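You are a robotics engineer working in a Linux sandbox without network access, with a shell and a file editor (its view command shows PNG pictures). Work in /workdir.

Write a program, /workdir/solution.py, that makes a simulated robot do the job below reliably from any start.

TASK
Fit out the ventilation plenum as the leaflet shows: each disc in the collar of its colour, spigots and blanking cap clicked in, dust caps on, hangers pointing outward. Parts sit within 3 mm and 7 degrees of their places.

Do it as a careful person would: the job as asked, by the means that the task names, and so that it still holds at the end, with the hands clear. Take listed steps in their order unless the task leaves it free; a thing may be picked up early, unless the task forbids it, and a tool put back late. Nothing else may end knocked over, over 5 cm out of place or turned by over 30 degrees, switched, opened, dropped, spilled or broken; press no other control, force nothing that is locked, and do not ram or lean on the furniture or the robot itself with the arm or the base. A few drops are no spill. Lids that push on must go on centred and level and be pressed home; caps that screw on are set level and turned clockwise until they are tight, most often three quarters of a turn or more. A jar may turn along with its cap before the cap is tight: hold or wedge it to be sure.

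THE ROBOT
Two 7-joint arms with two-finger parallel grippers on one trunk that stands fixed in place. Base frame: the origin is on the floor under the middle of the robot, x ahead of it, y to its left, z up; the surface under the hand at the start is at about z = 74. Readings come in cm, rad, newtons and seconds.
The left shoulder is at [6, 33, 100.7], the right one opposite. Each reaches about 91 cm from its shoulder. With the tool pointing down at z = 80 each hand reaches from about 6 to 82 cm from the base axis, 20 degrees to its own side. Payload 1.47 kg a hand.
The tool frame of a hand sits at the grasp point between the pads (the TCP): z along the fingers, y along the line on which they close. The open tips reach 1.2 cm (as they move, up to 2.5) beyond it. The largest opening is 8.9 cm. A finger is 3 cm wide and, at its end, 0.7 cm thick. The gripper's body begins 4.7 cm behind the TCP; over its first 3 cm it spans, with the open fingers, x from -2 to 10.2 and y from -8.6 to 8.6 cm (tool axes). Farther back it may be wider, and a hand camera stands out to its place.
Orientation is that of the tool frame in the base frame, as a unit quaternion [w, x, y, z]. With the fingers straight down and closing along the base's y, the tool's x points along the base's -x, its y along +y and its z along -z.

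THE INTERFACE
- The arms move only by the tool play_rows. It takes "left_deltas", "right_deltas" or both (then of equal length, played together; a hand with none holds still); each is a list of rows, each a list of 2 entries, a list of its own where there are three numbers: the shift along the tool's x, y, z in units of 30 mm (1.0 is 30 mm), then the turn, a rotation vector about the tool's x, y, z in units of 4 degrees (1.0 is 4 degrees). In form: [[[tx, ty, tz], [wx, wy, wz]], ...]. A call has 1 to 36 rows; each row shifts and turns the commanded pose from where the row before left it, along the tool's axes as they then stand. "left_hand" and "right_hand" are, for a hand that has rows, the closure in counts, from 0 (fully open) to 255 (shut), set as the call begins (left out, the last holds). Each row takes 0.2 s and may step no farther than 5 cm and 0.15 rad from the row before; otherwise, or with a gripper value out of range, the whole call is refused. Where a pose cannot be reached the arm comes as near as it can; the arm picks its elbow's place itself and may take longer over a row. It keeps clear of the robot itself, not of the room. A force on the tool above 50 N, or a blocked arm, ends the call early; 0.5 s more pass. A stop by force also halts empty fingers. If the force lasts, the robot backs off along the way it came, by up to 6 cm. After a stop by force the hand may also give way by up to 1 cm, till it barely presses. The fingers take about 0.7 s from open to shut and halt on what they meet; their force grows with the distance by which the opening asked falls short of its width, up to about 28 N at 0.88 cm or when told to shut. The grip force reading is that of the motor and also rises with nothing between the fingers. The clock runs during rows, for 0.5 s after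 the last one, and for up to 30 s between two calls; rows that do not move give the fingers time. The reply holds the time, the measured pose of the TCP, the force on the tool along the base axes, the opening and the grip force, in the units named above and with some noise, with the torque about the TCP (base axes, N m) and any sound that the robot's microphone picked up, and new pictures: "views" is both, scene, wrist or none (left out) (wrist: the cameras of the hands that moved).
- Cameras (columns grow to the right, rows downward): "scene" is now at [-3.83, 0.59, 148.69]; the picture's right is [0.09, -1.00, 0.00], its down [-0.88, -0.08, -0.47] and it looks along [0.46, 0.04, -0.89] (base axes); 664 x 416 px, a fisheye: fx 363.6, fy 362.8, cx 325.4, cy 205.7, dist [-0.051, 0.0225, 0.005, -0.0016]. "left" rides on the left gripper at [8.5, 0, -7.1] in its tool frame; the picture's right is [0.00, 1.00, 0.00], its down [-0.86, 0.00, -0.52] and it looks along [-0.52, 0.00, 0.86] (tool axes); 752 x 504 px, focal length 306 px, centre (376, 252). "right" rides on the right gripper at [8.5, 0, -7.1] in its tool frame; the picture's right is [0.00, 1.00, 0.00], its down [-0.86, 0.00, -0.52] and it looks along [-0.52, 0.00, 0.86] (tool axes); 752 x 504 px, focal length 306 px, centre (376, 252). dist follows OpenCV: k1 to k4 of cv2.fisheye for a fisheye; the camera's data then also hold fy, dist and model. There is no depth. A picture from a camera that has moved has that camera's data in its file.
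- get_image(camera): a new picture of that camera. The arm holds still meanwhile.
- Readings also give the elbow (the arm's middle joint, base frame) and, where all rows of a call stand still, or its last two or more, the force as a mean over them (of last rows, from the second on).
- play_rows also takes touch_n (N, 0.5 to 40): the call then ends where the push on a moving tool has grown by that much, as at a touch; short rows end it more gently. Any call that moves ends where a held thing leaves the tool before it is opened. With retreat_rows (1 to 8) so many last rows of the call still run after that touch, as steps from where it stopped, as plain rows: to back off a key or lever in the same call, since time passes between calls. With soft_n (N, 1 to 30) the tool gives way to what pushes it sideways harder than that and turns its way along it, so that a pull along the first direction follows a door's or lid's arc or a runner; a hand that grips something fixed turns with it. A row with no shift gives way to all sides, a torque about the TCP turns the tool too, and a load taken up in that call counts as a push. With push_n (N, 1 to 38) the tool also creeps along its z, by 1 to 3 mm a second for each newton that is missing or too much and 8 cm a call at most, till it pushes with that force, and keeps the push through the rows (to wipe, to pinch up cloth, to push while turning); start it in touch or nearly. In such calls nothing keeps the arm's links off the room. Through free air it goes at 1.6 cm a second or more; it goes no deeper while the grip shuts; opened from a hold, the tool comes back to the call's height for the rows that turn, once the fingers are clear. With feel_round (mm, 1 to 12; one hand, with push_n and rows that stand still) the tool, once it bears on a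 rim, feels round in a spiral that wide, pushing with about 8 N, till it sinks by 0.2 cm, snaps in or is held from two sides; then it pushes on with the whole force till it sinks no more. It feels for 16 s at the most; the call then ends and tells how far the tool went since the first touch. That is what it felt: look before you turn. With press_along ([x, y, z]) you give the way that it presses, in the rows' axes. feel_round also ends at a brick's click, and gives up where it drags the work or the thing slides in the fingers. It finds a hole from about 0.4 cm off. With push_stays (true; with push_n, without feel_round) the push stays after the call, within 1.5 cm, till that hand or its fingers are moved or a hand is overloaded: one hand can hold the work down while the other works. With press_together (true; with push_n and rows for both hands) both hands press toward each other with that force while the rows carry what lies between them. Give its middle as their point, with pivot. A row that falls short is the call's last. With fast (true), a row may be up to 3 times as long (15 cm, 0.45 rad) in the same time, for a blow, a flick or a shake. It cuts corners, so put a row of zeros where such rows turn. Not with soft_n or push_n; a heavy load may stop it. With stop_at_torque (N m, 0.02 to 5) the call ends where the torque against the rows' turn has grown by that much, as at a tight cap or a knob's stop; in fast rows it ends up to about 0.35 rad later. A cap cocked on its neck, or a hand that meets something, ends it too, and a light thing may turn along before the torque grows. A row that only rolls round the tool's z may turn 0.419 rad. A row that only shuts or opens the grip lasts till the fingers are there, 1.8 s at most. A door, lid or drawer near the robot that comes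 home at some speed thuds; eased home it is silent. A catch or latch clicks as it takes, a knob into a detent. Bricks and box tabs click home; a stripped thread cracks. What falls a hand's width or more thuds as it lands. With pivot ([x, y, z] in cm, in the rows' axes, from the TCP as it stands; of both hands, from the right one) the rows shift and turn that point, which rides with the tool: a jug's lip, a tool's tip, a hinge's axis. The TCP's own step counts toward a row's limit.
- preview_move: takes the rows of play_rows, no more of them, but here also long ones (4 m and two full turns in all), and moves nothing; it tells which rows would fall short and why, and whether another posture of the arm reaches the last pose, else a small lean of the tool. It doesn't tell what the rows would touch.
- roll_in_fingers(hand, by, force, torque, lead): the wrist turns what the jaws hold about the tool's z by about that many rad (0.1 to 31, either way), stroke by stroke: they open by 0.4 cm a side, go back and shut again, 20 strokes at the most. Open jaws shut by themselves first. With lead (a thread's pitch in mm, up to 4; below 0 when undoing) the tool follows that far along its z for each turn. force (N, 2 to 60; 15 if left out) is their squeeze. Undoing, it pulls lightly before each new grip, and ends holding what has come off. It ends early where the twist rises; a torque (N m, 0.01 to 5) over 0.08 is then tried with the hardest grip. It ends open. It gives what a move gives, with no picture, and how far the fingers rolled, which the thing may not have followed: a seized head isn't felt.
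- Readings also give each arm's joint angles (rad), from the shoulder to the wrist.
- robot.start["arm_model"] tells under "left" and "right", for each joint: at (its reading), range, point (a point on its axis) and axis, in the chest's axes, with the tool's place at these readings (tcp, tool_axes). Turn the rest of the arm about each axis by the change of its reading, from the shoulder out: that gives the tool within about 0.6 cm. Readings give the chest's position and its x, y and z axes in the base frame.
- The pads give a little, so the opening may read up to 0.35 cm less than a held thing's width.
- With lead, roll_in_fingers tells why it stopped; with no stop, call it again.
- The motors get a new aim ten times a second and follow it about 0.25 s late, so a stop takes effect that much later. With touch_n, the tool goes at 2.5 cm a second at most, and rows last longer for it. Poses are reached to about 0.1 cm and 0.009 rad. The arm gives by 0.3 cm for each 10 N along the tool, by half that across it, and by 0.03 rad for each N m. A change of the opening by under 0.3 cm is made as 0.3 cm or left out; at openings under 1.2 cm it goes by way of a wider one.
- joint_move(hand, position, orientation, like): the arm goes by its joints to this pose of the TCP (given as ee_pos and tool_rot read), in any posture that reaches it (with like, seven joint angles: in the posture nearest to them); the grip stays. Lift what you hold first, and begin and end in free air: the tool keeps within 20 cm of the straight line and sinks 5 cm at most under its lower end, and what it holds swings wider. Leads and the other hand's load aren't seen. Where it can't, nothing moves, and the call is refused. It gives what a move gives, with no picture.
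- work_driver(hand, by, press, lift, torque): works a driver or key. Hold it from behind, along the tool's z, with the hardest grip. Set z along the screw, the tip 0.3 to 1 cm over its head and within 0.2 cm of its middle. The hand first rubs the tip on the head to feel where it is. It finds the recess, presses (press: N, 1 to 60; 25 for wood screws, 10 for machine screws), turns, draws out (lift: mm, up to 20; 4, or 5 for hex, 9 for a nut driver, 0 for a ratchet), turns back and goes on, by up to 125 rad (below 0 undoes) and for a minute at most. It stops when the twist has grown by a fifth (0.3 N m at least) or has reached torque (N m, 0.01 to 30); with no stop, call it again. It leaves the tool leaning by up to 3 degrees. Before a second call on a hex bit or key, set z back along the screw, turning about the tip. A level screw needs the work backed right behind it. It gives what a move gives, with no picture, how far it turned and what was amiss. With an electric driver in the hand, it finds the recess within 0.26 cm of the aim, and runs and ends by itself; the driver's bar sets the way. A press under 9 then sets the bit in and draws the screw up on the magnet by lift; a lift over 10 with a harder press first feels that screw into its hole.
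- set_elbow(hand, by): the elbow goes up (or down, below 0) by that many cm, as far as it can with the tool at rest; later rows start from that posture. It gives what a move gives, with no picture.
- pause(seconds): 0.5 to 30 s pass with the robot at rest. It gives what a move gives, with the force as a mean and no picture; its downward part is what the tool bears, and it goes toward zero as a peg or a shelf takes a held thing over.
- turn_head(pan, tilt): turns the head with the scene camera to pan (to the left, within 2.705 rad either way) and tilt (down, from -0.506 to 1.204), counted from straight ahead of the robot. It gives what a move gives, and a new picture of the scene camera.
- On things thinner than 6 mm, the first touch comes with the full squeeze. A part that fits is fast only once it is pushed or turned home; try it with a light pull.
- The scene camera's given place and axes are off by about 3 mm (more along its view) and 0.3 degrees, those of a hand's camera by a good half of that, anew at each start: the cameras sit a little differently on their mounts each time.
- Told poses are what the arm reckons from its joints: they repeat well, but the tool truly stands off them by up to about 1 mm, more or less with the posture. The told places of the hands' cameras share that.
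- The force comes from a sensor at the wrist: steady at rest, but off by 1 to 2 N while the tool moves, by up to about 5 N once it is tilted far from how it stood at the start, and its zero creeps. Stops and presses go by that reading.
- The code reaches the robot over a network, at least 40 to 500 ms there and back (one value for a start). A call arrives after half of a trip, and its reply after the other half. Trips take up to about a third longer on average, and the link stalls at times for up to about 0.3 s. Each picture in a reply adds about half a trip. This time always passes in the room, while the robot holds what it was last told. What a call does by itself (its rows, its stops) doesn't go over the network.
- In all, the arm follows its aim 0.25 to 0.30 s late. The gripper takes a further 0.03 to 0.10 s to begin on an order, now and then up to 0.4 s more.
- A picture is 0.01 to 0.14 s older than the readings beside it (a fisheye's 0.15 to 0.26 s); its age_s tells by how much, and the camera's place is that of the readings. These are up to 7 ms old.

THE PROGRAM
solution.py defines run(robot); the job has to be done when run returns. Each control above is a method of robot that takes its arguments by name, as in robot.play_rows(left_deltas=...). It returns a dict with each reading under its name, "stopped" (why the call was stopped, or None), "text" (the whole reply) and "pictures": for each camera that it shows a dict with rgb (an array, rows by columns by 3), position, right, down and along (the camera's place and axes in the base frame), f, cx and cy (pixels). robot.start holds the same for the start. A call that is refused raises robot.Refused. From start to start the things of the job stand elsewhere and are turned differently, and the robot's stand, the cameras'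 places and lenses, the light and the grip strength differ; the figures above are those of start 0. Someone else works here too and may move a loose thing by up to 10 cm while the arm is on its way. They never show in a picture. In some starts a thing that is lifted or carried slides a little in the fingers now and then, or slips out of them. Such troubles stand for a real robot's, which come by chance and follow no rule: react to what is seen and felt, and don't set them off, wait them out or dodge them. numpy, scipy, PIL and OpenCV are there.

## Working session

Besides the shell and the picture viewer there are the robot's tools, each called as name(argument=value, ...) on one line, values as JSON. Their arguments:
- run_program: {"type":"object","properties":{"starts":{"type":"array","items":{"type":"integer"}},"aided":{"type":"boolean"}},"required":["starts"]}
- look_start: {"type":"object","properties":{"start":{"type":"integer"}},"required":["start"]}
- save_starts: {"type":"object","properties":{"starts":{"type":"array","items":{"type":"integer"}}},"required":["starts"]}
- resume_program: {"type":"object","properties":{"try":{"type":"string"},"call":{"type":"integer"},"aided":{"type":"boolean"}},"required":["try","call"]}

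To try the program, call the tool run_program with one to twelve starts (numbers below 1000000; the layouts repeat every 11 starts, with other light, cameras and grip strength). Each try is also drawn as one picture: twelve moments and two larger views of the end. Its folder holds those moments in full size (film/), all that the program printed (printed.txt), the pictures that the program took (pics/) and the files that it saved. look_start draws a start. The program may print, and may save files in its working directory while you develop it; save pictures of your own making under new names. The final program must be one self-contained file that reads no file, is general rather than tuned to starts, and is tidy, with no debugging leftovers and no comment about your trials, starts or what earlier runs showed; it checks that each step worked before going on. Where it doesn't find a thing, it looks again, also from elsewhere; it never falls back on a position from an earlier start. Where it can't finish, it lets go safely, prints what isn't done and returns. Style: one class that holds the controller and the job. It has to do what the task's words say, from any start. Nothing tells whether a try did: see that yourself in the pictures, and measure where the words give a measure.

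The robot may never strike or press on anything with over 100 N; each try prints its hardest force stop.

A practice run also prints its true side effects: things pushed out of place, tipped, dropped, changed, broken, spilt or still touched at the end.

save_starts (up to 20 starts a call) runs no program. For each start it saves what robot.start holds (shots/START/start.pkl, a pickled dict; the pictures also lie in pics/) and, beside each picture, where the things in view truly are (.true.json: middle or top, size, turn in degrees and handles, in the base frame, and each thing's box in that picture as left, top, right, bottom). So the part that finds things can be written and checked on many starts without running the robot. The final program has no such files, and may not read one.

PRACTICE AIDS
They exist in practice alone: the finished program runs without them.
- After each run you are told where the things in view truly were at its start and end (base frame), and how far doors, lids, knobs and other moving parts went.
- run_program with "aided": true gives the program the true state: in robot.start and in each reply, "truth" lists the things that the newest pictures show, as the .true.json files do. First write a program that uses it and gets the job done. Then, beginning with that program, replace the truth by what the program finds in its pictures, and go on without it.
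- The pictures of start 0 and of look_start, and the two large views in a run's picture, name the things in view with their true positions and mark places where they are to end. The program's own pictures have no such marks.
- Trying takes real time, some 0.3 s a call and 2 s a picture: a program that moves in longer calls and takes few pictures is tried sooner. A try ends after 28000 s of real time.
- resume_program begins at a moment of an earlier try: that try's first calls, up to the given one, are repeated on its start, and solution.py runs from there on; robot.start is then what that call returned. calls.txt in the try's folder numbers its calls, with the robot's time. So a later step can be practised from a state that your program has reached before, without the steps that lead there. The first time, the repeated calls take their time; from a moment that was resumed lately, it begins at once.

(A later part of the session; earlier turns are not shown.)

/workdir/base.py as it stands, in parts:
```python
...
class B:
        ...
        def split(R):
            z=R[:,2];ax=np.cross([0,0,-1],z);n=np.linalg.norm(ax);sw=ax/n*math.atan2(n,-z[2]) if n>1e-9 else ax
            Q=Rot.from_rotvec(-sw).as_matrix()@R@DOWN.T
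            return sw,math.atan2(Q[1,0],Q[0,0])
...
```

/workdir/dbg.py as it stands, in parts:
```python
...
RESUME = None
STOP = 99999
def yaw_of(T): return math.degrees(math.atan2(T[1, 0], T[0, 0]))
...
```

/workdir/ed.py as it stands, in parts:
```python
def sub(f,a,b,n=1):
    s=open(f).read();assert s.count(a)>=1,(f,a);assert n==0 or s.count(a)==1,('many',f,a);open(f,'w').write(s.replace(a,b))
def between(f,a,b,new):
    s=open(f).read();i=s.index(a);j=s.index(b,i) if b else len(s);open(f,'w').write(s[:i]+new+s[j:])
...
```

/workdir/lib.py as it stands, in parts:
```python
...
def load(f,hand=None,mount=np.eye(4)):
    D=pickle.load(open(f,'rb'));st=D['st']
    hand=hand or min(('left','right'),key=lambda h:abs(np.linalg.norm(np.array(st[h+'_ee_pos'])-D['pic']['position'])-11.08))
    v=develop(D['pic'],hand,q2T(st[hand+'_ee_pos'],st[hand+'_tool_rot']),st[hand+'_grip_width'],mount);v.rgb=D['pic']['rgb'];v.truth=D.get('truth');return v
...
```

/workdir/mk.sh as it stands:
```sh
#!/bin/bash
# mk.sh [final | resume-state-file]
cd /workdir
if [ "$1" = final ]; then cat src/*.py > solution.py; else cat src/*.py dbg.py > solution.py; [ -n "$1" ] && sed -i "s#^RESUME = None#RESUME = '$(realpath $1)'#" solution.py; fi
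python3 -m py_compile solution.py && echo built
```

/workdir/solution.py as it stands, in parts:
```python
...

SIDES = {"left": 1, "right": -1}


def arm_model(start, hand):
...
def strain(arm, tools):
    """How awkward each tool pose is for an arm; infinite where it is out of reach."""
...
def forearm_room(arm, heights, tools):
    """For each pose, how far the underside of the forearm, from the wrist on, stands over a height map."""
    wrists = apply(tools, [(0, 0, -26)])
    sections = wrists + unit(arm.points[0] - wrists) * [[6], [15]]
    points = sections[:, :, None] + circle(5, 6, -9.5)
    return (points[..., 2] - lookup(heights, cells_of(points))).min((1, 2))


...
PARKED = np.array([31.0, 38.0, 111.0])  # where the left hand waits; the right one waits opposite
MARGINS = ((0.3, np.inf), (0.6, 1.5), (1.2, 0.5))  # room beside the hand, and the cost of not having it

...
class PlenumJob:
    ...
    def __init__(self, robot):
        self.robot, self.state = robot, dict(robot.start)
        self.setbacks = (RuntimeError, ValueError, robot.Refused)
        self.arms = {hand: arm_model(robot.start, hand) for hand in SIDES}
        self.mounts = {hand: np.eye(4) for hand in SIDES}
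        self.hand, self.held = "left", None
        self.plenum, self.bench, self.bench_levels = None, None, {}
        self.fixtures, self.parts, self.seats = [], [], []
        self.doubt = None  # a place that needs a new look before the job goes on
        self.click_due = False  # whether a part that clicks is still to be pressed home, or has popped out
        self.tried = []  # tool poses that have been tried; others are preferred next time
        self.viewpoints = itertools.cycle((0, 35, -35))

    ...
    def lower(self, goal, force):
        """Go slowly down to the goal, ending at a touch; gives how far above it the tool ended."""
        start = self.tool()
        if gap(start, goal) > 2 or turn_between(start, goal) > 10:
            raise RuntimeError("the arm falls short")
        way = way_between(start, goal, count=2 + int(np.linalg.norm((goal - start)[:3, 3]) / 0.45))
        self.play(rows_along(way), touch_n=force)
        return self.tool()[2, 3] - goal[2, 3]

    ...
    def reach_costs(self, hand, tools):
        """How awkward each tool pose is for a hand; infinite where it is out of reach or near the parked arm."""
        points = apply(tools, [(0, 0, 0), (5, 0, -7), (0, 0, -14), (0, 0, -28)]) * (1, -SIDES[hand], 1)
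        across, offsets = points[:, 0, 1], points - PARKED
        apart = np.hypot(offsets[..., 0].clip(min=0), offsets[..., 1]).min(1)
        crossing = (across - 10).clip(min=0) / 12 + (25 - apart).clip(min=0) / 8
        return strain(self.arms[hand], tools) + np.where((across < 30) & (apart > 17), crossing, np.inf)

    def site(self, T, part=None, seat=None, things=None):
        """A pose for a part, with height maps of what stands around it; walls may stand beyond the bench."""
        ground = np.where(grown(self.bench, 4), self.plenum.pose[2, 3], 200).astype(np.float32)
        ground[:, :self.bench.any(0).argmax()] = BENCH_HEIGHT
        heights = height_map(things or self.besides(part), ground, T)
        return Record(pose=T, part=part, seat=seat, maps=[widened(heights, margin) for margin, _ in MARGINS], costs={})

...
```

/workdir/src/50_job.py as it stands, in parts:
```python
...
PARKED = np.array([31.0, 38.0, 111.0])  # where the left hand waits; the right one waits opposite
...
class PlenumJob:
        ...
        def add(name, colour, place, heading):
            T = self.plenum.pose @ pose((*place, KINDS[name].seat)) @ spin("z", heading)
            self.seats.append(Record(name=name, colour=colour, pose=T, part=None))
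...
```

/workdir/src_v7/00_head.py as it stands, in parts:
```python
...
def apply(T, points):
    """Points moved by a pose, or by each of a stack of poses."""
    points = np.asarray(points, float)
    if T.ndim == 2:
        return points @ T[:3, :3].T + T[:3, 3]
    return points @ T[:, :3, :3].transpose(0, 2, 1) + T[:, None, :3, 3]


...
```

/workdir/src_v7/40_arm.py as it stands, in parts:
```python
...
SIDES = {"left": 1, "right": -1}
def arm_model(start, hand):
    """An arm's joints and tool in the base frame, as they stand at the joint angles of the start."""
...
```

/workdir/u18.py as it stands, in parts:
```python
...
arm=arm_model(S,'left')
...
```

```bash
cd /workdir; python3 - <<'E'
import cv2,numpy as np,json
d='runs/022_start22/pics/'
names=['383_right','385_right','393_right','395_right','397_right','455_right','463_right','507_right','515_right']
ims=[]
for n in names:
    im=cv2.imread(d+n+'.png'); j=json.load(open(d+n+'.json'))
    im=cv2.resize(im,(564,378),interpolation=cv2.INTER_AREA)
    cv2.putText(im,n+' '+str(np.round(j['position']).astype(int))+str(np.round(j['along'],1)),(5,18),0,0.55,(0,0,255),2); ims.append(im)
cv2.imwrite('v/a.png',np.vstack([np.hstack(ims[i:i+3]) for i in range(0,9,3)]))
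E
grep -h -o -E "row [0-9]+: [a-z' ]+" runs/*/log.txt | sed 's/row [0-9]*: //' | sort | uniq -c; grep -h "out of reach" runs/*/log.txt | cut -c1-260 | tail -60
```

```text
     17 joint 
     34 the arm is stretched
    193 the arm would meet the other arm
      2 the arm would meet the robot's body
 129  289.4   . play left=[9] left_hand=0 > l [ 41.95 -16.96  98.32] F[0.4, -0.4, 0.1] w8.88 q[ 0.9  0.8  0.6  1.1 -1.2  1.9  1.5] e[ 18.  12. 118.] left hand out of reach, approached as far as the arm can: row 1 (row 1: the arm would meet the other arm; short
 131  290.5   . play left=[5] left_hand=0 > l [ 41.95 -16.96  98.32] F[0.3, -0.3, 0.1] w8.88 q[ 0.9  0.8  0.6  1.1 -1.2  1.9  1.5] e[ 18.  12. 118.] left hand out of reach, approached as far as the arm can: row 1 (row 1: the arm would meet the other arm; short
 133  305.2   . play left=[11] left_hand=182 > l [ 41.95 -16.82  98.28] F[0.3, -0.4, 0.1] w2.59 q[ 0.9  0.8  0.6  1.1 -1.2  1.9  1.5] e[ 18.  12. 118.] left hand out of reach, approached as far as the arm can: row 1 (row 1: the arm would meet the other arm; sh
 135  307.0   . play left=[9] left_hand=0 > l [ 41.95 -16.82  98.28] F[0.3, -0.4, 0.2] w8.88 q[ 0.9  0.8  0.6  1.1 -1.2  1.9  1.5] e[ 18.  12. 118.] left hand out of reach, approached as far as the arm can: row 1 (row 1: the arm would meet the other arm; short
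 137  308.1   . play left=[9] left_hand=0 > l [ 41.95 -16.82  98.28] F[0.2, -0.3, 0.2] w8.88 q[ 0.9  0.8  0.6  1.1 -1.2  1.9  1.5] e[ 18.  12. 118.] left hand out of reach, approached as far as the arm can: row 1 (row 1: the arm would meet the other arm; short
 139  309.4   . play left=[10] left_hand=0 > l [ 41.95 -16.82  98.28] F[0.2, -0.4, 0.1] w8.88 q[ 0.9  0.8  0.6  1.1 -1.2  1.9  1.5] e[ 18.  12. 118.] left hand out of reach, approached as far as the arm can: row 1 (row 1: the arm would meet the other arm; shor
 216  476.8    . play left=[5] > l [ 35.06 -14.39  79.96] F[0.3, -0.2, -0.1] w6.4 q[ 1.1  1.1  0.5  1.3 -1.3  1.9  2.5] e[ 17.   7. 110.] left hand out of reach, approached as far as the arm can: row 3 (row 3: the arm would meet the other arm; short by 0.8 cm 
 217  477.7   . play left=[4] > l [ 35.09 -14.39  80.  ] F[0.2, -0.3, 0.0] w6.4 q[ 1.1  1.1  0.5  1.3 -1.3  1.9  2.5] e[ 17.   7. 110.] left hand out of reach, approached as far as the arm can: row 1 (row 1: the arm would meet the other arm; short by 2.8 cm an
 218  479.1   . play left=[19] left_hand=0 > l [ 35.09 -14.39  79.99] F[0.2, -0.3, 0.0] w8.88 q[ 1.1  1.1  0.5  1.3 -1.3  1.9  2.5] e[ 17.   7. 110.] left hand out of reach, approached as far as the arm can: row 1 (row 1: the arm would meet the other arm; shor
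 220  480.3   . play left=[4] > l [ 35.09 -14.39  80.  ] F[0.2, -0.3, 0.0] w8.88 q[ 1.1  1.1  0.5  1.3 -1.3  1.9  2.5] e[ 17.   7. 110.] left hand out of reach, approached as far as the arm can: row 1 (row 1: the arm would meet the other arm; short by 2.4 cm a
 221  481.2   . play left=[14] left_hand=0 > l [ 35.09 -14.39  79.99] F[0.2, -0.3, 0.0] w8.88 q[ 1.1  1.1  0.5  1.3 -1.3  1.9  2.5] e[ 17.   7. 110.] left hand out of reach, approached as far as the arm can: row 1 (row 1: the arm would meet the other arm; shor
 223  482.4   . play left=[4] > l [ 35.09 -14.39  80.  ] F[0.2, -0.3, 0.1] w8.88 q[ 1.1  1.1  0.5  1.3 -1.3  1.9  2.5] e[ 17.   7. 110.] left hand out of reach, approached as far as the arm can: row 1 (row 1: the arm would meet the other arm; short by 2.2 cm a
 224  483.3   . play left=[10] left_hand=0 > l [ 35.09 -14.39  80.  ] F[0.2, -0.4, 0.1] w8.88 q[ 1.1  1.1  0.5  1.3 -1.3  1.9  2.5] e[ 17.   7. 110.] left hand out of reach, approached as far as the arm can: row 1 (row 1: the arm would meet the other arm; shor
 226  489.1   . play left=[3] > l [ 35.09 -14.39  79.99] F[0.1, -0.4, 0.0] w8.88 q[ 1.1  1.1  0.5  1.3 -1.3  1.9  2.5] e[ 17.   7. 110.] left hand out of reach, approached as far as the arm can: row 1 (row 1: the arm would meet the other arm; short by 2.0 cm a
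 227  490.6   . play left=[18] left_hand=182 > l [ 35.09 -14.4   79.99] F[0.2, -0.4, 0.0] w2.59 q[ 1.1  1.1  0.5  1.3 -1.3  1.9  2.5] e[ 17.   7. 110.] left hand out of reach, approached as far as the arm can: row 1 (row 1: the arm would meet the other arm; sh
 229  491.8   . play left=[18] > l [ 35.09 -14.4   79.99] F[0.3, -0.5, 0.0] w2.59 q[ 1.1  1.1  0.5  1.3 -1.3  1.9  2.5] e[ 17.   7. 110.] left hand out of reach, approached as far as the arm can: row 1 (row 1: the arm would meet the other arm; short by 3.0 cm 
 230  492.8   . play left=[4] > l [ 35.09 -14.4   79.99] F[0.3, -0.6, 0.0] w2.59 q[ 1.1  1.1  0.5  1.3 -1.3  1.9  2.5] e[ 17.   7. 110.] left hand out of reach, approached as far as the arm can: row 1 (row 1: the arm would meet the other arm; short by 2.7 cm a
 231  494.2   . play left=[17] left_hand=0 > l [ 35.09 -14.4   79.99] F[0.2, -0.5, 0.1] w8.88 q[ 1.1  1.1  0.5  1.3 -1.3  1.9  2.5] e[ 17.   7. 110.] left hand out of reach, approached as far as the arm can: row 1 (row 1: the arm would meet the other arm; shor
 233  495.4   . play left=[4] > l [ 35.09 -14.4   79.99] F[0.2, -0.4, 0.1] w8.88 q[ 1.1  1.1  0.5  1.3 -1.3  1.9  2.5] e[ 17.   7. 110.] left hand out of reach, approached as far as the arm can: row 1 (row 1: the arm would meet the other arm; short by 2.3 cm a
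 234  496.3   . play left=[11] left_hand=0 > l [ 35.09 -14.4   79.99] F[0.2, -0.4, 0.1] w8.88 q[ 1.1  1.1  0.5  1.3 -1.3  1.9  2.5] e[ 17.   7. 110.] left hand out of reach, approached as far as the arm can: row 1 (row 1: the arm would meet the other arm; shor
 236  497.5   . play left=[4] > l [ 35.09 -14.4   79.99] F[0.3, -0.5, 0.1] w8.88 q[ 1.1  1.1  0.5  1.3 -1.3  1.9  2.5] e[ 17.   7. 110.] left hand out of reach, approached as far as the arm can: row 1 (row 1: the arm would meet the other arm; short by 2.3 cm a
 237  498.4   . play left=[9] left_hand=0 > l [ 35.09 -14.4   79.99] F[0.3, -0.4, 0.1] w8.88 q[ 1.1  1.1  0.5  1.3 -1.3  1.9  2.5] e[ 17.   7. 110.] left hand out of reach, approached as far as the arm can: row 1 (row 1: the arm would meet the other arm; short
 239  504.5   . play left=[2] > l [ 35.09 -14.4   79.99] F[0.2, -0.4, 0.1] w8.88 q[ 1.1  1.1  0.5  1.3 -1.3  1.9  2.5] e[ 17.   7. 110.] left hand out of reach, approached as far as the arm can: row 1 (row 1: the arm would meet the other arm; short by 2.8 cm a
 240  505.4   . play left=[8] left_hand=182 > l [ 35.09 -14.4   79.99] F[0.2, -0.5, 0.0] w2.57 q[ 1.1  1.1  0.5  1.3 -1.3  1.9  2.5] e[ 17.   7. 110.] left hand out of reach, approached as far as the arm can: row 1 (row 1: the arm would meet the other arm; sho
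 242  506.7   . play left=[10] > l [ 35.09 -14.4   79.99] F[0.1, -0.4, 0.1] w2.57 q[ 1.1  1.1  0.5  1.3 -1.3  1.9  2.5] e[ 17.   7. 110.] left hand out of reach, approached as far as the arm can: row 1 (row 1: the arm would meet the other arm; short by 2.7 cm 
 243  507.6   . play left=[4] > l [ 35.09 -14.4   79.99] F[0.2, -0.4, 0.1] w2.57 q[ 1.1  1.1  0.5  1.3 -1.3  1.9  2.5] e[ 17.   7. 110.] left hand out of reach, approached as far as the arm can: row 1 (row 1: the arm would meet the other arm; short by 2.9 cm a
 244  509.0   . play left=[22] left_hand=0 > l [ 35.09 -14.4   79.99] F[0.2, -0.4, 0.0] w8.88 q[ 1.1  1.1  0.5  1.3 -1.3  1.9  2.5] e[ 17.   7. 110.] left hand out of reach, approached as far as the arm can: row 1 (row 1: the arm would meet the other arm; shor
 246  510.2   . play left=[4] > l [ 35.09 -14.4   79.99] F[0.2, -0.4, 0.1] w8.88 q[ 1.1  1.1  0.5  1.3 -1.3  1.9  2.5] e[ 17.   7. 110.] left hand out of reach, approached as far as the arm can: row 1 (row 1: the arm would meet the other arm; short by 2.7 cm a
 247  511.1   . play left=[17] left_hand=0 > l [ 35.09 -14.4   80.  ] F[0.2, -0.4, 0.0] w8.88 q[ 1.1  1.1  0.5  1.3 -1.3  1.9  2.5] e[ 17.   7. 110.] left hand out of reach, approached as far as the arm can: row 1 (row 1: the arm would meet the other arm; shor
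 249  512.5   . play left=[4] > l [ 35.09 -14.4   79.99] F[0.2, -0.4, 0.0] w8.88 q[ 1.1  1.1  0.5  1.3 -1.3  1.9  2.5] e[ 17.   7. 110.] left hand out of reach, approached as far as the arm can: row 1 (row 1: the arm would meet the other arm; short by 2.3 cm a
 250  513.4   . play left=[11] left_hand=0 > l [ 35.09 -14.4   79.99] F[0.2, -0.4, 0.0] w8.88 q[ 1.1  1.1  0.5  1.3 -1.3  1.9  2.5] e[ 17.   7. 110.] left hand out of reach, approached as far as the arm can: row 1 (row 1: the arm would meet the other arm; shor
 252  519.2   . play left=[3] > l [ 35.09 -14.4   79.99] F[0.2, -0.3, 0.0] w8.88 q[ 1.1  1.1  0.5  1.3 -1.3  1.9  2.5] e[ 17.   7. 110.] left hand out of reach, approached as far as the arm can: row 1 (row 1: the arm would meet the other arm; short by 2.2 cm a
 253  520.6   . play left=[23] left_hand=182 > l [ 35.09 -14.4   79.99] F[0.2, -0.3, 0.0] w2.48 q[ 1.1  1.1  0.5  1.3 -1.3  1.9  2.5] e[ 17.   7. 110.] left hand out of reach, approached as far as the arm can: row 1 (row 1: the arm would meet the other arm; sh
 255  521.9   . play left=[23] > l [ 35.09 -14.4   79.99] F[0.3, -0.4, 0.0] w2.48 q[ 1.1  1.1  0.5  1.3 -1.3  1.9  2.5] e[ 17.   7. 110.] left hand out of reach, approached as far as the arm can: row 1 (row 1: the arm would meet the other arm; short by 3.0 cm 
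 256  522.8   . play left=[4] > l [ 35.09 -14.4   80.  ] F[0.2, -0.4, 0.1] w2.48 q[ 1.1  1.1  0.5  1.3 -1.3  1.9  2.5] e[ 17.   7. 110.] left hand out of reach, approached as far as the arm can: row 1 (row 1: the arm would meet the other arm; short by 2.9 cm a
 257  524.2   . play left=[19] left_hand=0 > l [ 35.09 -14.4   79.99] F[0.2, -0.3, 0.0] w8.88 q[ 1.1  1.1  0.5  1.3 -1.3  1.9  2.5] e[ 17.   7. 110.] left hand out of reach, approached as far as the arm can: row 1 (row 1: the arm would meet the other arm; shor
 259  525.4   . play left=[4] > l [ 35.09 -14.4   79.99] F[0.2, -0.4, -0.1] w8.88 q[ 1.1  1.1  0.5  1.3 -1.3  1.9  2.5] e[ 17.   7. 110.] left hand out of reach, approached as far as the arm can: row 1 (row 1: the arm would meet the other arm; short by 2.5 cm 
 260  526.4   . play left=[14] left_hand=0 > l [ 35.09 -14.4   79.99] F[0.2, -0.4, 0.0] w8.88 q[ 1.1  1.1  0.5  1.3 -1.3  1.9  2.5] e[ 17.   7. 110.] left hand out of reach, approached as far as the arm can: row 1 (row 1: the arm would meet the other arm; shor
 262  527.6   . play left=[4] > l [ 35.09 -14.4   79.99] F[0.2, -0.3, -0.1] w8.88 q[ 1.1  1.1  0.5  1.3 -1.3  1.9  2.5] e[ 17.   7. 110.] left hand out of reach, approached as far as the arm can: row 1 (row 1: the arm would meet the other arm; short by 2.3 cm 
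 263  528.5   . play left=[10] left_hand=0 > l [ 35.09 -14.4   79.99] F[0.2, -0.3, -0.1] w8.88 q[ 1.1  1.1  0.5  1.3 -1.3  1.9  2.5] e[ 17.   7. 110.] left hand out of reach, approached as far as the arm can: row 1 (row 1: the arm would meet the other arm; sho
 265  534.9    . play left=[13] > l [ 35.09 -14.4   79.99] F[0.2, -0.4, -0.1] w8.88 q[ 1.1  1.1  0.5  1.3 -1.3  1.9  2.5] e[ 17.   7. 110.] left hand out of reach, approached as far as the arm can: row 1 (row 1: the arm would meet the other arm; short by 2.7 c
 264  559.0   . play left=[36] > l [36.92 19.9  93.97] F[0.4, 0.2, -0.2] w6.01 q[ 0.2 -0.6 -0.4  3.   1.6  1.  -1.1] e[ -6.  37. 128.] left hand out of reach, approached as far as the arm can: row 19 (row 19: the arm would meet the robot's body; short by 2.1 c
 337  728.2   . play right=[24] > r [29.75  5.4  89.94] F[-1.4, 0.3, 0.7] w5.61 q[ 0.9  0.4  0.6  2.  -1.   1.6  2. ] e[ 13. -19. 126.] right hand out of reach, approached as far as the arm can: row 17 (row 17: the arm would meet the other arm; short by 2.5 cm
 339  731.5   . play right=[11] > r [29.99  7.59 89.59] F[-1.5, 0.4, 0.8] w5.61 q[ 1.   0.4  0.6  2.1 -1.2  1.5  2.1] e[ 12. -19. 126.] right hand out of reach, approached as far as the arm can: row 6 (row 6: the arm would meet the other arm; short by 2.7 cm a
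 687 1494.4    . play left=[5] > l [ 36.04 -11.35  88.98] F[0.1, -0.3, 0.0] w7.28 q[-2.1 -1.2  2.6  0.4  0.6  2.3  0.1] e[ 24.  10. 106.] left hand out of reach, approached as far as the arm can: row 5 (row 5: the arm is stretched; short by 2.8 cm and 0.0 rad)
 719 1562.7    . play left=[5] > l [ 31.46 -12.26  84.28] F[1.7, 0.3, 1.2] w7.2 q[ 1.1  0.7  0.4  1.8 -1.3  1.7  2.6] e[ 14.  12. 120.] left hand out of reach, approached as far as the arm can: row 4 (row 4: the arm would meet the other arm; short by 1.8 cm an
 720 1563.6   . play left=[4] > l [ 31.47 -12.28  84.26] F[1.5, 0.0, 1.3] w7.2 q[ 1.1  0.7  0.4  1.8 -1.3  1.7  2.6] e[ 14.  12. 120.] left hand out of reach, approached as far as the arm can: row 1 (row 1: the arm would meet the other arm; short by 2.1 cm and
 721 1564.9   . play left=[18] left_hand=0 > l [ 31.47 -12.28  84.25] F[1.5, 0.0, 1.4] w8.88 q[ 1.1  0.7  0.4  1.8 -1.3  1.7  2.6] e[ 14.  12. 120.] left hand out of reach, approached as far as the arm can: row 1 (row 1: the arm would meet the other arm; short
 241  511.4   . play left=[13] left_hand=54 > l [ 20.51 -12.69  88.52] F[0.6, -0.6, -1.0] w6.87 q[ 1.   0.3  0.6  2.1 -1.1  1.3  2.3] e[ 10.  20. 127.] left hand out of reach, approached as far as the arm can: row 10 (row 10: the arm would meet the other arm; 
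 243  515.9   . play left=[5] left_hand=54 > l [ 20.61 -14.71  87.03] F[0.6, -0.6, -0.8] w6.87 q[ 1.   0.4  0.6  2.1 -1.2  1.3  2.4] e[ 11.  19. 126.] left hand out of reach, approached as far as the arm can: row 3 (row 3: the arm would meet the other arm; sho
 246  521.1   . play left=[5] > l [ 22.87 -16.09  86.25] F[0.5, -0.6, -0.9] w6.87 q[ 1.   0.4  0.6  2.1 -1.3  1.3  2.4] e[ 12.  18. 126.] left hand out of reach, approached as far as the arm can: row 3 (row 3: the arm would meet the other arm; short by 2.8 cm 
 248  525.0   . play left=[5] > l [ 23.4  -16.31  86.27] F[0.5, -0.4, -0.6] w6.87 q[ 1.   0.4  0.6  2.1 -1.3  1.3  2.4] e[ 12.  18. 126.] left hand out of reach, approached as far as the arm can: row 3 (row 3: the arm would meet the other arm; short by 2.7 cm 
 259  551.5   . play left=[15] left_hand=54 > l [ 20.91 -13.73  88.72] F[0.5, -0.7, -0.8] w6.87 q[ 0.5  0.5  1.2  2.1 -1.2  1.4 -0.6] e[ 17.  21. 126.] left hand out of reach, approached as far as the arm can: row 13 (row 13: the arm would meet the other arm; 
 261  554.3   . play left=[3] left_hand=54 > l [ 21.2  -14.83  87.59] F[0.7, -0.7, -0.3] w6.87 q[-0.6 -0.5  2.1  2.2 -0.5  0.8 -1.2] e[ -4.  20. 126.] left hand out of reach, approached as far as the arm can: row 2 (row 2: the arm would meet the other arm; sho
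 264  558.5   . play left=[5] > l [ 23.33 -14.62  86.61] F[0.9, -0.6, -0.6] w6.87 q[-0.7 -0.5  2.1  2.2 -0.5  0.7 -1.3] e[ -4.  19. 125.] left hand out of reach, approached as far as the arm can: row 2 (row 2: the arm would meet the other arm; short by 1.4 cm 
 266  561.5   . play left=[5] > l [ 24.05 -14.55  86.38] F[0.6, -0.4, -0.9] w6.87 q[-0.7 -0.5  2.1  2.2 -0.6  0.7 -1.3] e[ -3.  19. 125.] left hand out of reach, approached as far as the arm can: row 2 (row 2: the arm would meet the other arm; short by 1.6 cm 
 276  586.8   . play left=[12] left_hand=54 > l [ 20.87 -12.34  88.9 ] F[0.7, -1.0, -0.7] w6.87 q[ 0.9  0.3  0.7  2.1 -1.1  1.4  2.3] e[ 11.  20. 127.] left hand out of reach, approached as far as the arm can: row 10 (row 10: the arm would meet the other arm; 
 278  591.3   . play left=[4] left_hand=54 > l [ 20.84 -14.41  87.18] F[0.8, -0.8, -0.5] w6.87 q[ 1.   0.4  0.7  2.1 -1.3  1.3  2.4] e[ 12.  19. 126.] left hand out of reach, approached as far as the arm can: row 3 (row 3: the arm would meet the other arm; sho
 281  596.4   . play left=[5] > l [ 22.91 -15.91  86.22] F[0.8, -0.8, -0.7] w6.87 q[ 1.   0.5  0.7  2.1 -1.3  1.3  2.4] e[ 13.  18. 125.] left hand out of reach, approached as far as the arm can: row 3 (row 3: the arm would meet the other arm; short by 3.0 cm 
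 283  600.9   . play left=[5] > l [ 23.54 -16.05  86.22] F[0.9, -0.8, -0.7] w6.87 q[ 1.   0.5  0.7  2.1 -1.4  1.3  2.4] e[ 13.  18. 125.] left hand out of reach, approached as far as the arm can: row 3 (row 3: the arm would meet the other arm; short by 2.7 cm 
```

View /workdir/v/a.png

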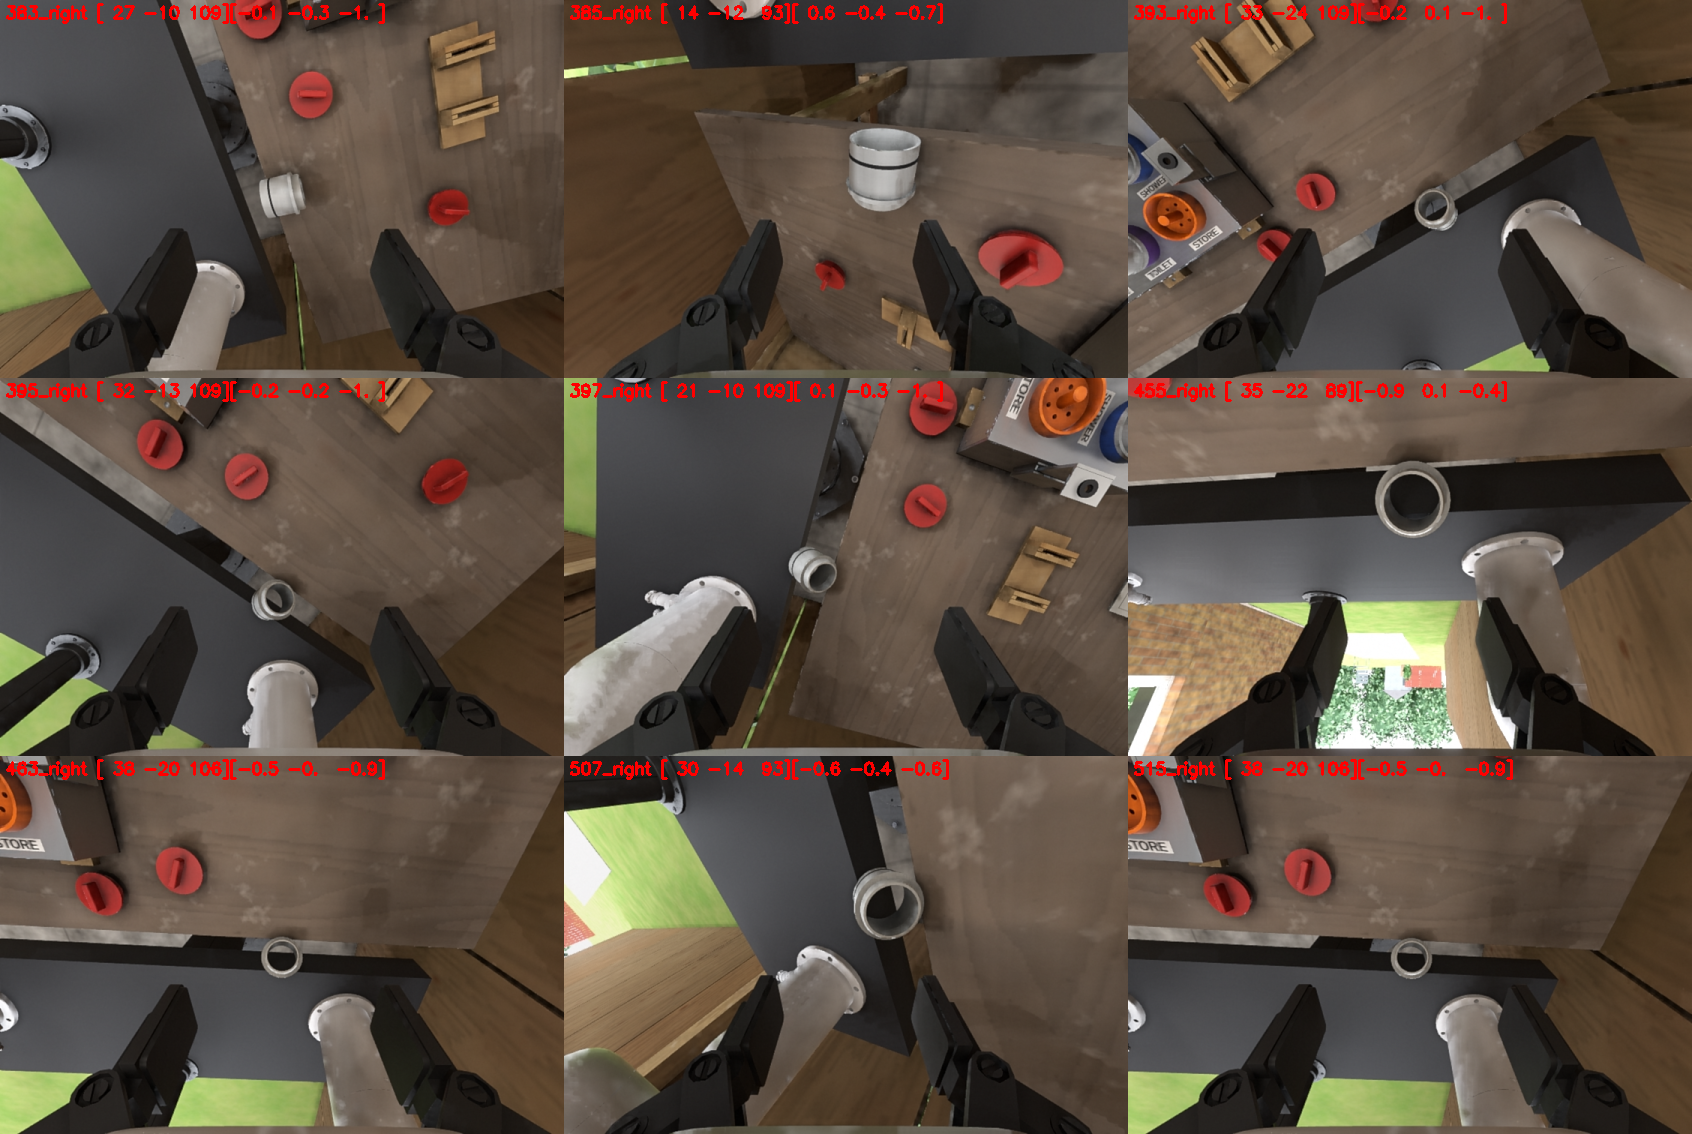

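```bash
cd /workdir; cat ed.py; cat u18.py | head -30; export OMP_NUM_THREADS=1 OPENBLAS_NUM_THREADS=1; cat > u25.py <<'E'
from lib import *
import re
st=pickle.load(open('shots/0/start.pkl','rb'));arms={h:arm_model(st,h) for h in SIDES}
def fk(arm,q):
    T=np.eye(4)
    for tw,c in zip(arm.twists,q-arm.at): T=T@(np.eye(4)+np.sin(c)*tw+(1-np.cos(c))*(tw@tw))
    return T@arm.tool
bad=set();good=[]
for f in sorted(glob.glob('runs/*/log.txt')):
    for l in open(f):
        m=re.search(r'> ([lr]) \[([^\]]*)\].* q\[([^\]]*)\]',l)
        if not m: continue
        h='left' if m[1]=='l' else 'right';p=np.array(m[2].split(),float);q=np.array(m[3].split(),float)
        T=fk(arms[h],q);T[:3,3]=p
        P=apply(T,[(0,0,0),(5,0,-7),(0,0,-14),(0,0,-28)])*(1,-SIDES[h],1)
        o=P-PARKED;a=np.hypot(o[:,0].clip(min=0),o[:,1]).min()
        o=P-(6,33,0);b=np.hypot(o[:,0].clip(min=0),o[:,1]).min()
        if 'other arm' in l: bad.add((f[5:-8],tuple(np.round(P[0])),tuple(np.round(P[3])),round(a),round(b)))
        elif 'reach' not in l: good.append((b,a,f[5:-8],np.round(P[0]),np.round(P[3])))
for x in sorted(bad): print(x[0],np.array(x[1]),np.array(x[2]),x[3:])
print('good');
for x in sorted(good,key=lambda x:x[0])[:25]: print(round(x[0]),round(x[1]),*x[2:])
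E
python3 u25.py
```

```text
def sub(f,a,b,n=1):
    s=open(f).read();assert s.count(a)>=1,(f,a);assert n==0 or s.count(a)==1,('many',f,a);open(f,'w').write(s.replace(a,b))
def between(f,a,b,new):
    s=open(f).read();i=s.index(a);j=s.index(b,i) if b else len(s);open(f,'w').write(s[:i]+new+s[j:])
H,S,V,M,A,J=['src/'+n for n in ('00_head.py','10_shapes.py','20_vision.py','30_maps.py','40_arm.py','50_job.py')]
import pickle,sys,numpy as np
exec(open('src/00_head.py').read()+open('src/10_shapes.py').read()+open('src/40_arm.py').read())
np.set_printoptions(precision=1,suppress=True)
S=pickle.load(open('shots/4/start.pkl','rb'))
arm=arm_model(S,'left')
def fk(q):
    L=np.eye(4);P=[]
    for tw,c,p in zip(arm.twists,np.array(q)-arm.at,arm.points):
        P.append(apply(L,p)); L=L@(np.eye(4)+np.sin(c)*tw+(1-np.cos(c))*tw@tw)
    return np.array(P),L@arm.tool
for q in ([0.2,1.3,1.,1.2,0.1,0.7,-1.6],[0.7,0.6,0.5,1.8,-1.,1.2,-0.5]):
    P,T=fk(q);print(P,T[:3],sep='\n')
018_start4 [ 32. -11.  88.] [ 22.  -7. 113.] (45, 43)
018_start4 [ 32. -11.  88.] [ 22.  -7. 114.] (45, 43)
018_start4 [32. 12. 80.] [17. 35. 87.] (3, 12)
018_start4 [32. 12. 80.] [17. 35. 88.] (3, 12)
018_start4 [ 33. -12.  86.] [ 25.  -8. 113.] (46, 45)
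018_start4 [ 33. -12.  88.] [ 25.  -9. 114.] (46, 46)
018_start4 [ 33. -11.  88.] [ 23.  -7. 114.] (45, 43)
018_start4 [ 33. -11.  88.] [ 23.  -6. 114.] (44, 43)
018_start4 [ 33. -11.  99.] [ 34. -13. 127.] (45, 50)
018_start4 [33. 14. 83.] [22. 38. 93.] (0, 16)
018_start4 [ 34. -11.  88.] [ 25.  -8. 114.] (46, 45)
018_start4 [ 35. -15.  83.] [ 42. -23. 109.] (51, 54)
018_start4 [ 35. -14.  86.] [ 31.  -6. 113.] (44, 46)
018_start4 [35. 13. 94.] [ 31.  29. 117.] (9, 26)
018_start4 [35. 13. 94.] [ 31.  29. 118.] (9, 26)
018_start4 [ 36. -14.  87.] [ 37. -14. 115.] (52, 55)
018_start4 [36. 20. 87.] [14. 33. 99.] (5, 8)
018_start4 [38. 12. 99.] [ 25.  31. 115.] (7, 19)
018_start4 [38. 13. 98.] [ 25.  35. 111.] (3, 19)
018_start4 [38. 13. 98.] [ 27.  35. 113.] (3, 21)
018_start6 [35. 14. 80.] [15. 31. 90.] (7, 9)
018_start6 [42. 17. 98.] [ 25.  32. 115.] (6, 19)
019_start11 [30.  5. 90.] [ 10.  19. 105.] (19, 15)
019_start11 [30.  8. 90.] [  6.  14. 103.] (24, 19)
019_start15 [31. 12. 84.] [ 8. 24. 93.] (14, 9)
024_start22 [21. 12. 89.] [ -1.  17. 106.] (21, 16)
024_start22 [21. 13. 89.] [ -1.  16. 106.] (22, 17)
024_start22 [21. 14. 87.] [ -2.  13. 104.] (24, 20)
024_start22 [21. 14. 89.] [  2.  15. 110.] (23, 18)
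024_start22 [21. 15. 87.] [ -1.  17. 104.] (21, 16)
024_start22 [21. 15. 88.] [  2.  17. 107.] (21, 16)
024_start22 [23. 15. 87.] [  4.  16. 107.] (22, 17)
024_start22 [23. 16. 86.] [ -0.  17. 102.] (21, 16)
024_start22 [23. 16. 86.] [  1.  16. 104.] (22, 17)
024_start22 [24. 15. 86.] [  4.  15. 106.] (23, 18)
024_start22 [24. 16. 86.] [  1.  14. 103.] (22, 19)
good
9 8 018_start6 [35. 14. 98.] [ 14.  30. 107.]
10 7 018_start6 [35. 14. 88.] [16. 31. 99.]
10 8 018_start6 [35. 14. 98.] [ 16.  30. 111.]
11 6 018_start6 [35. 14. 89.] [ 17.  32. 100.]
11 6 018_start4 [37. 13. 88.] [17. 32. 96.]
12 7 018_start4 [36. 13. 98.] [ 18.  31. 108.]
13 8 018_start6 [38. 12. 82.] [18. 30. 91.]
13 16 019_start15 [36. 12. 96.] [ 13.  22. 107.]
13 8 018_start6 [38. 12. 82.] [18. 30. 91.]
13 8 018_start6 [42. 17. 98.] [ 19.  30. 108.]
13 9 018_start6 [38. 12. 82.] [19. 29. 94.]
14 7 018_start6 [41. 17. 89.] [ 19.  31. 100.]
14 18 019_start15 [35. 11. 82.] [10. 20. 90.]
14 11 018_start4 [39. 11. 82.] [19. 27. 92.]
15 5 018_start3 [45. 25. 88.] [21. 33. 99.]
15 4 018_start6 [36. 12. 88.] [21. 34. 98.]
16 18 019_start15 [39. 11. 82.] [16. 20. 93.]
16 20 019_start15 [36. 12. 89.] [ 12.  18. 102.]
17 3 018_start6 [36. 12. 94.] [ 23.  35. 103.]
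17 17 019_start15 [37. 12. 91.] [ 17.  21. 109.]
17 4 018_start4 [35. 11. 82.] [23. 34. 91.]
17 18 019_start15 [37. 12. 98.] [ 17.  20. 116.]
17 10 018_start6 [45. 16. 82.] [23. 28. 94.]
18 6 018_start4 [40. 10. 82.] [24. 32. 90.]
18 2 018_start4 [37. 13. 98.] [ 24.  36. 107.]
```

```bash
cd /workdir; export OMP_NUM_THREADS=1 OPENBLAS_NUM_THREADS=1; cat > e13.py <<'E'
from ed import *
sub(J,'''MARGINS = (''','''PARKED_ARM = np.array([PARKED, (8.0, 29.0, 100.0)])  # its hand, and the near side of its shoulder
MARGINS = (''')
sub(J,'''        self.viewpoints =''','''        self.shortfalls = {hand: [] for hand in SIDES}  # places that each wrist has failed to reach
        self.viewpoints =''')
sub(J,'''            raise RuntimeError("the arm falls short")''','''            self.shortfalls[self.hand].append(apply(goal, WRIST))
            raise RuntimeError("the arm falls short")''')
between(J,'''        points = apply(tools, [(0, 0, 0), (5, 0, -7)''','''    def site(''','''        points = apply(tools, [(0, 0, 0), (5, 0, -7), (0, 0, -14), WRIST])
        costs = strain(self.arms[hand], tools)
        for wrist in self.shortfalls[hand]:
            costs += 4 * (np.linalg.norm(points[:, -1] - wrist, axis=1) < 14)
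        points[..., 1] *= -SIDES[hand]
        across, offsets = points[:, 0, 1], points[:, :, None] - PARKED_ARM
        apart = np.hypot(offsets[..., 0].clip(min=0), offsets[..., 1]).min((1, 2))
        crossing = (across - 10).clip(min=0) / 12 + (25 - apart).clip(min=0) / 8
        return costs + np.where((across < 30) & (apart > 17), crossing, np.inf)

''')
sub(A,'''SIDES = {"left": 1, "right": -1}
''','''SIDES = {"left": 1, "right": -1}
WRIST = (0, 0, -27)  # in the tool's frame
''')
sub(A,"apply(tools, [(0, 0, -26)])","apply(tools, [WRIST])")
E
python3 e13.py; ./mk.sh s22.pkl; sed -i 's/^STOP = 99999/STOP = 300/' solution.py
```

```text
built
```

resume_program(try="022_start22", call=232, aided=true)

```text
start 22: the program ran to its end; ended at 641 s after 69 calls; force stops 0; side effects: none; picture: runs/025_start22/film.png
truly, at the start (base frame, cm): green restrictor disc middle [40.9, -5.2, 75.1], turned -78.0 degrees; red dust cap middle [31.7, -7.2, 75.6], turned 161.0 degrees; blue restrictor disc middle [23.7, 16.4, 75.1], turned 45.0 degrees; red dust cap middle [47.5, -29.0, 75.6], turned -21.0 degrees; yellow restrictor disc middle [57.7, 14.7, 75.1], turned -1.0 degrees; red dust cap middle [32.5, 50.8, 75.6], turned -40.0 degrees; purple restrictor disc middle [67.6, 52.6, 75.1], turned -26.0 degrees; red dust cap middle [47.8, 60.8, 75.6], turned -32.0 degrees; orange restrictor disc middle [58.0, -28.5, 75.1], turned 143.0 degrees; red dust cap middle [28.1, 3.9, 75.6], turned 5.0 degrees; hanger bracket middle [66.6, -22.2, 74.2], turned -66.0 degrees; hanger bracket middle [58.6, 4.4, 74.2], turned 86.0 degrees; duct spigot middle [65.2, 41.2, 76.7], turned 56.0 degrees; black blanking cap middle [47.4, 46.0, 75.6],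 turned -10.0 degrees; duct spigot middle [59.0, 27.3, 76.7], turned 5.0 degrees; duct spigot middle [48.4, 35.0, 76.7], turned -93.0 degrees
truly, at the end (base frame, cm): red dust cap middle [38.8, 13.9, 87.8], turned 90.0 degrees; red dust cap middle [38.7, 5.6, 87.8], turned 90.0 degrees; red dust cap middle [32.5, 50.8, 75.6], turned -40.0 degrees; red dust cap middle [47.8, 60.8, 75.6], turned -32.0 degrees; red dust cap middle [28.1, 3.9, 75.6], turned 5.0 degrees; hanger bracket middle [42.6, -1.5, 81.2], turned -90.0 degrees; hanger bracket middle [42.6, 29.5, 81.2], turned 90.0 degrees; duct spigot middle [47.0, 22.5, 84.6], turned -49.0 degrees; black blanking cap middle [47.0, 14.0, 83.5], turned -90.0 degrees; duct spigot middle [38.8, 14.0, 84.6], turned -69.0 degrees; duct spigot middle [38.8, 22.5, 84.6], turned -124.0 degrees; duct spigot middle [38.7, 5.5, 84.6], turned 105.0 degrees; duct spigot middle [47.1, 5.5, 84.6], turned 176.0 degrees
stopped
t 640.0 calls 301 cpu 19 MB 114
```

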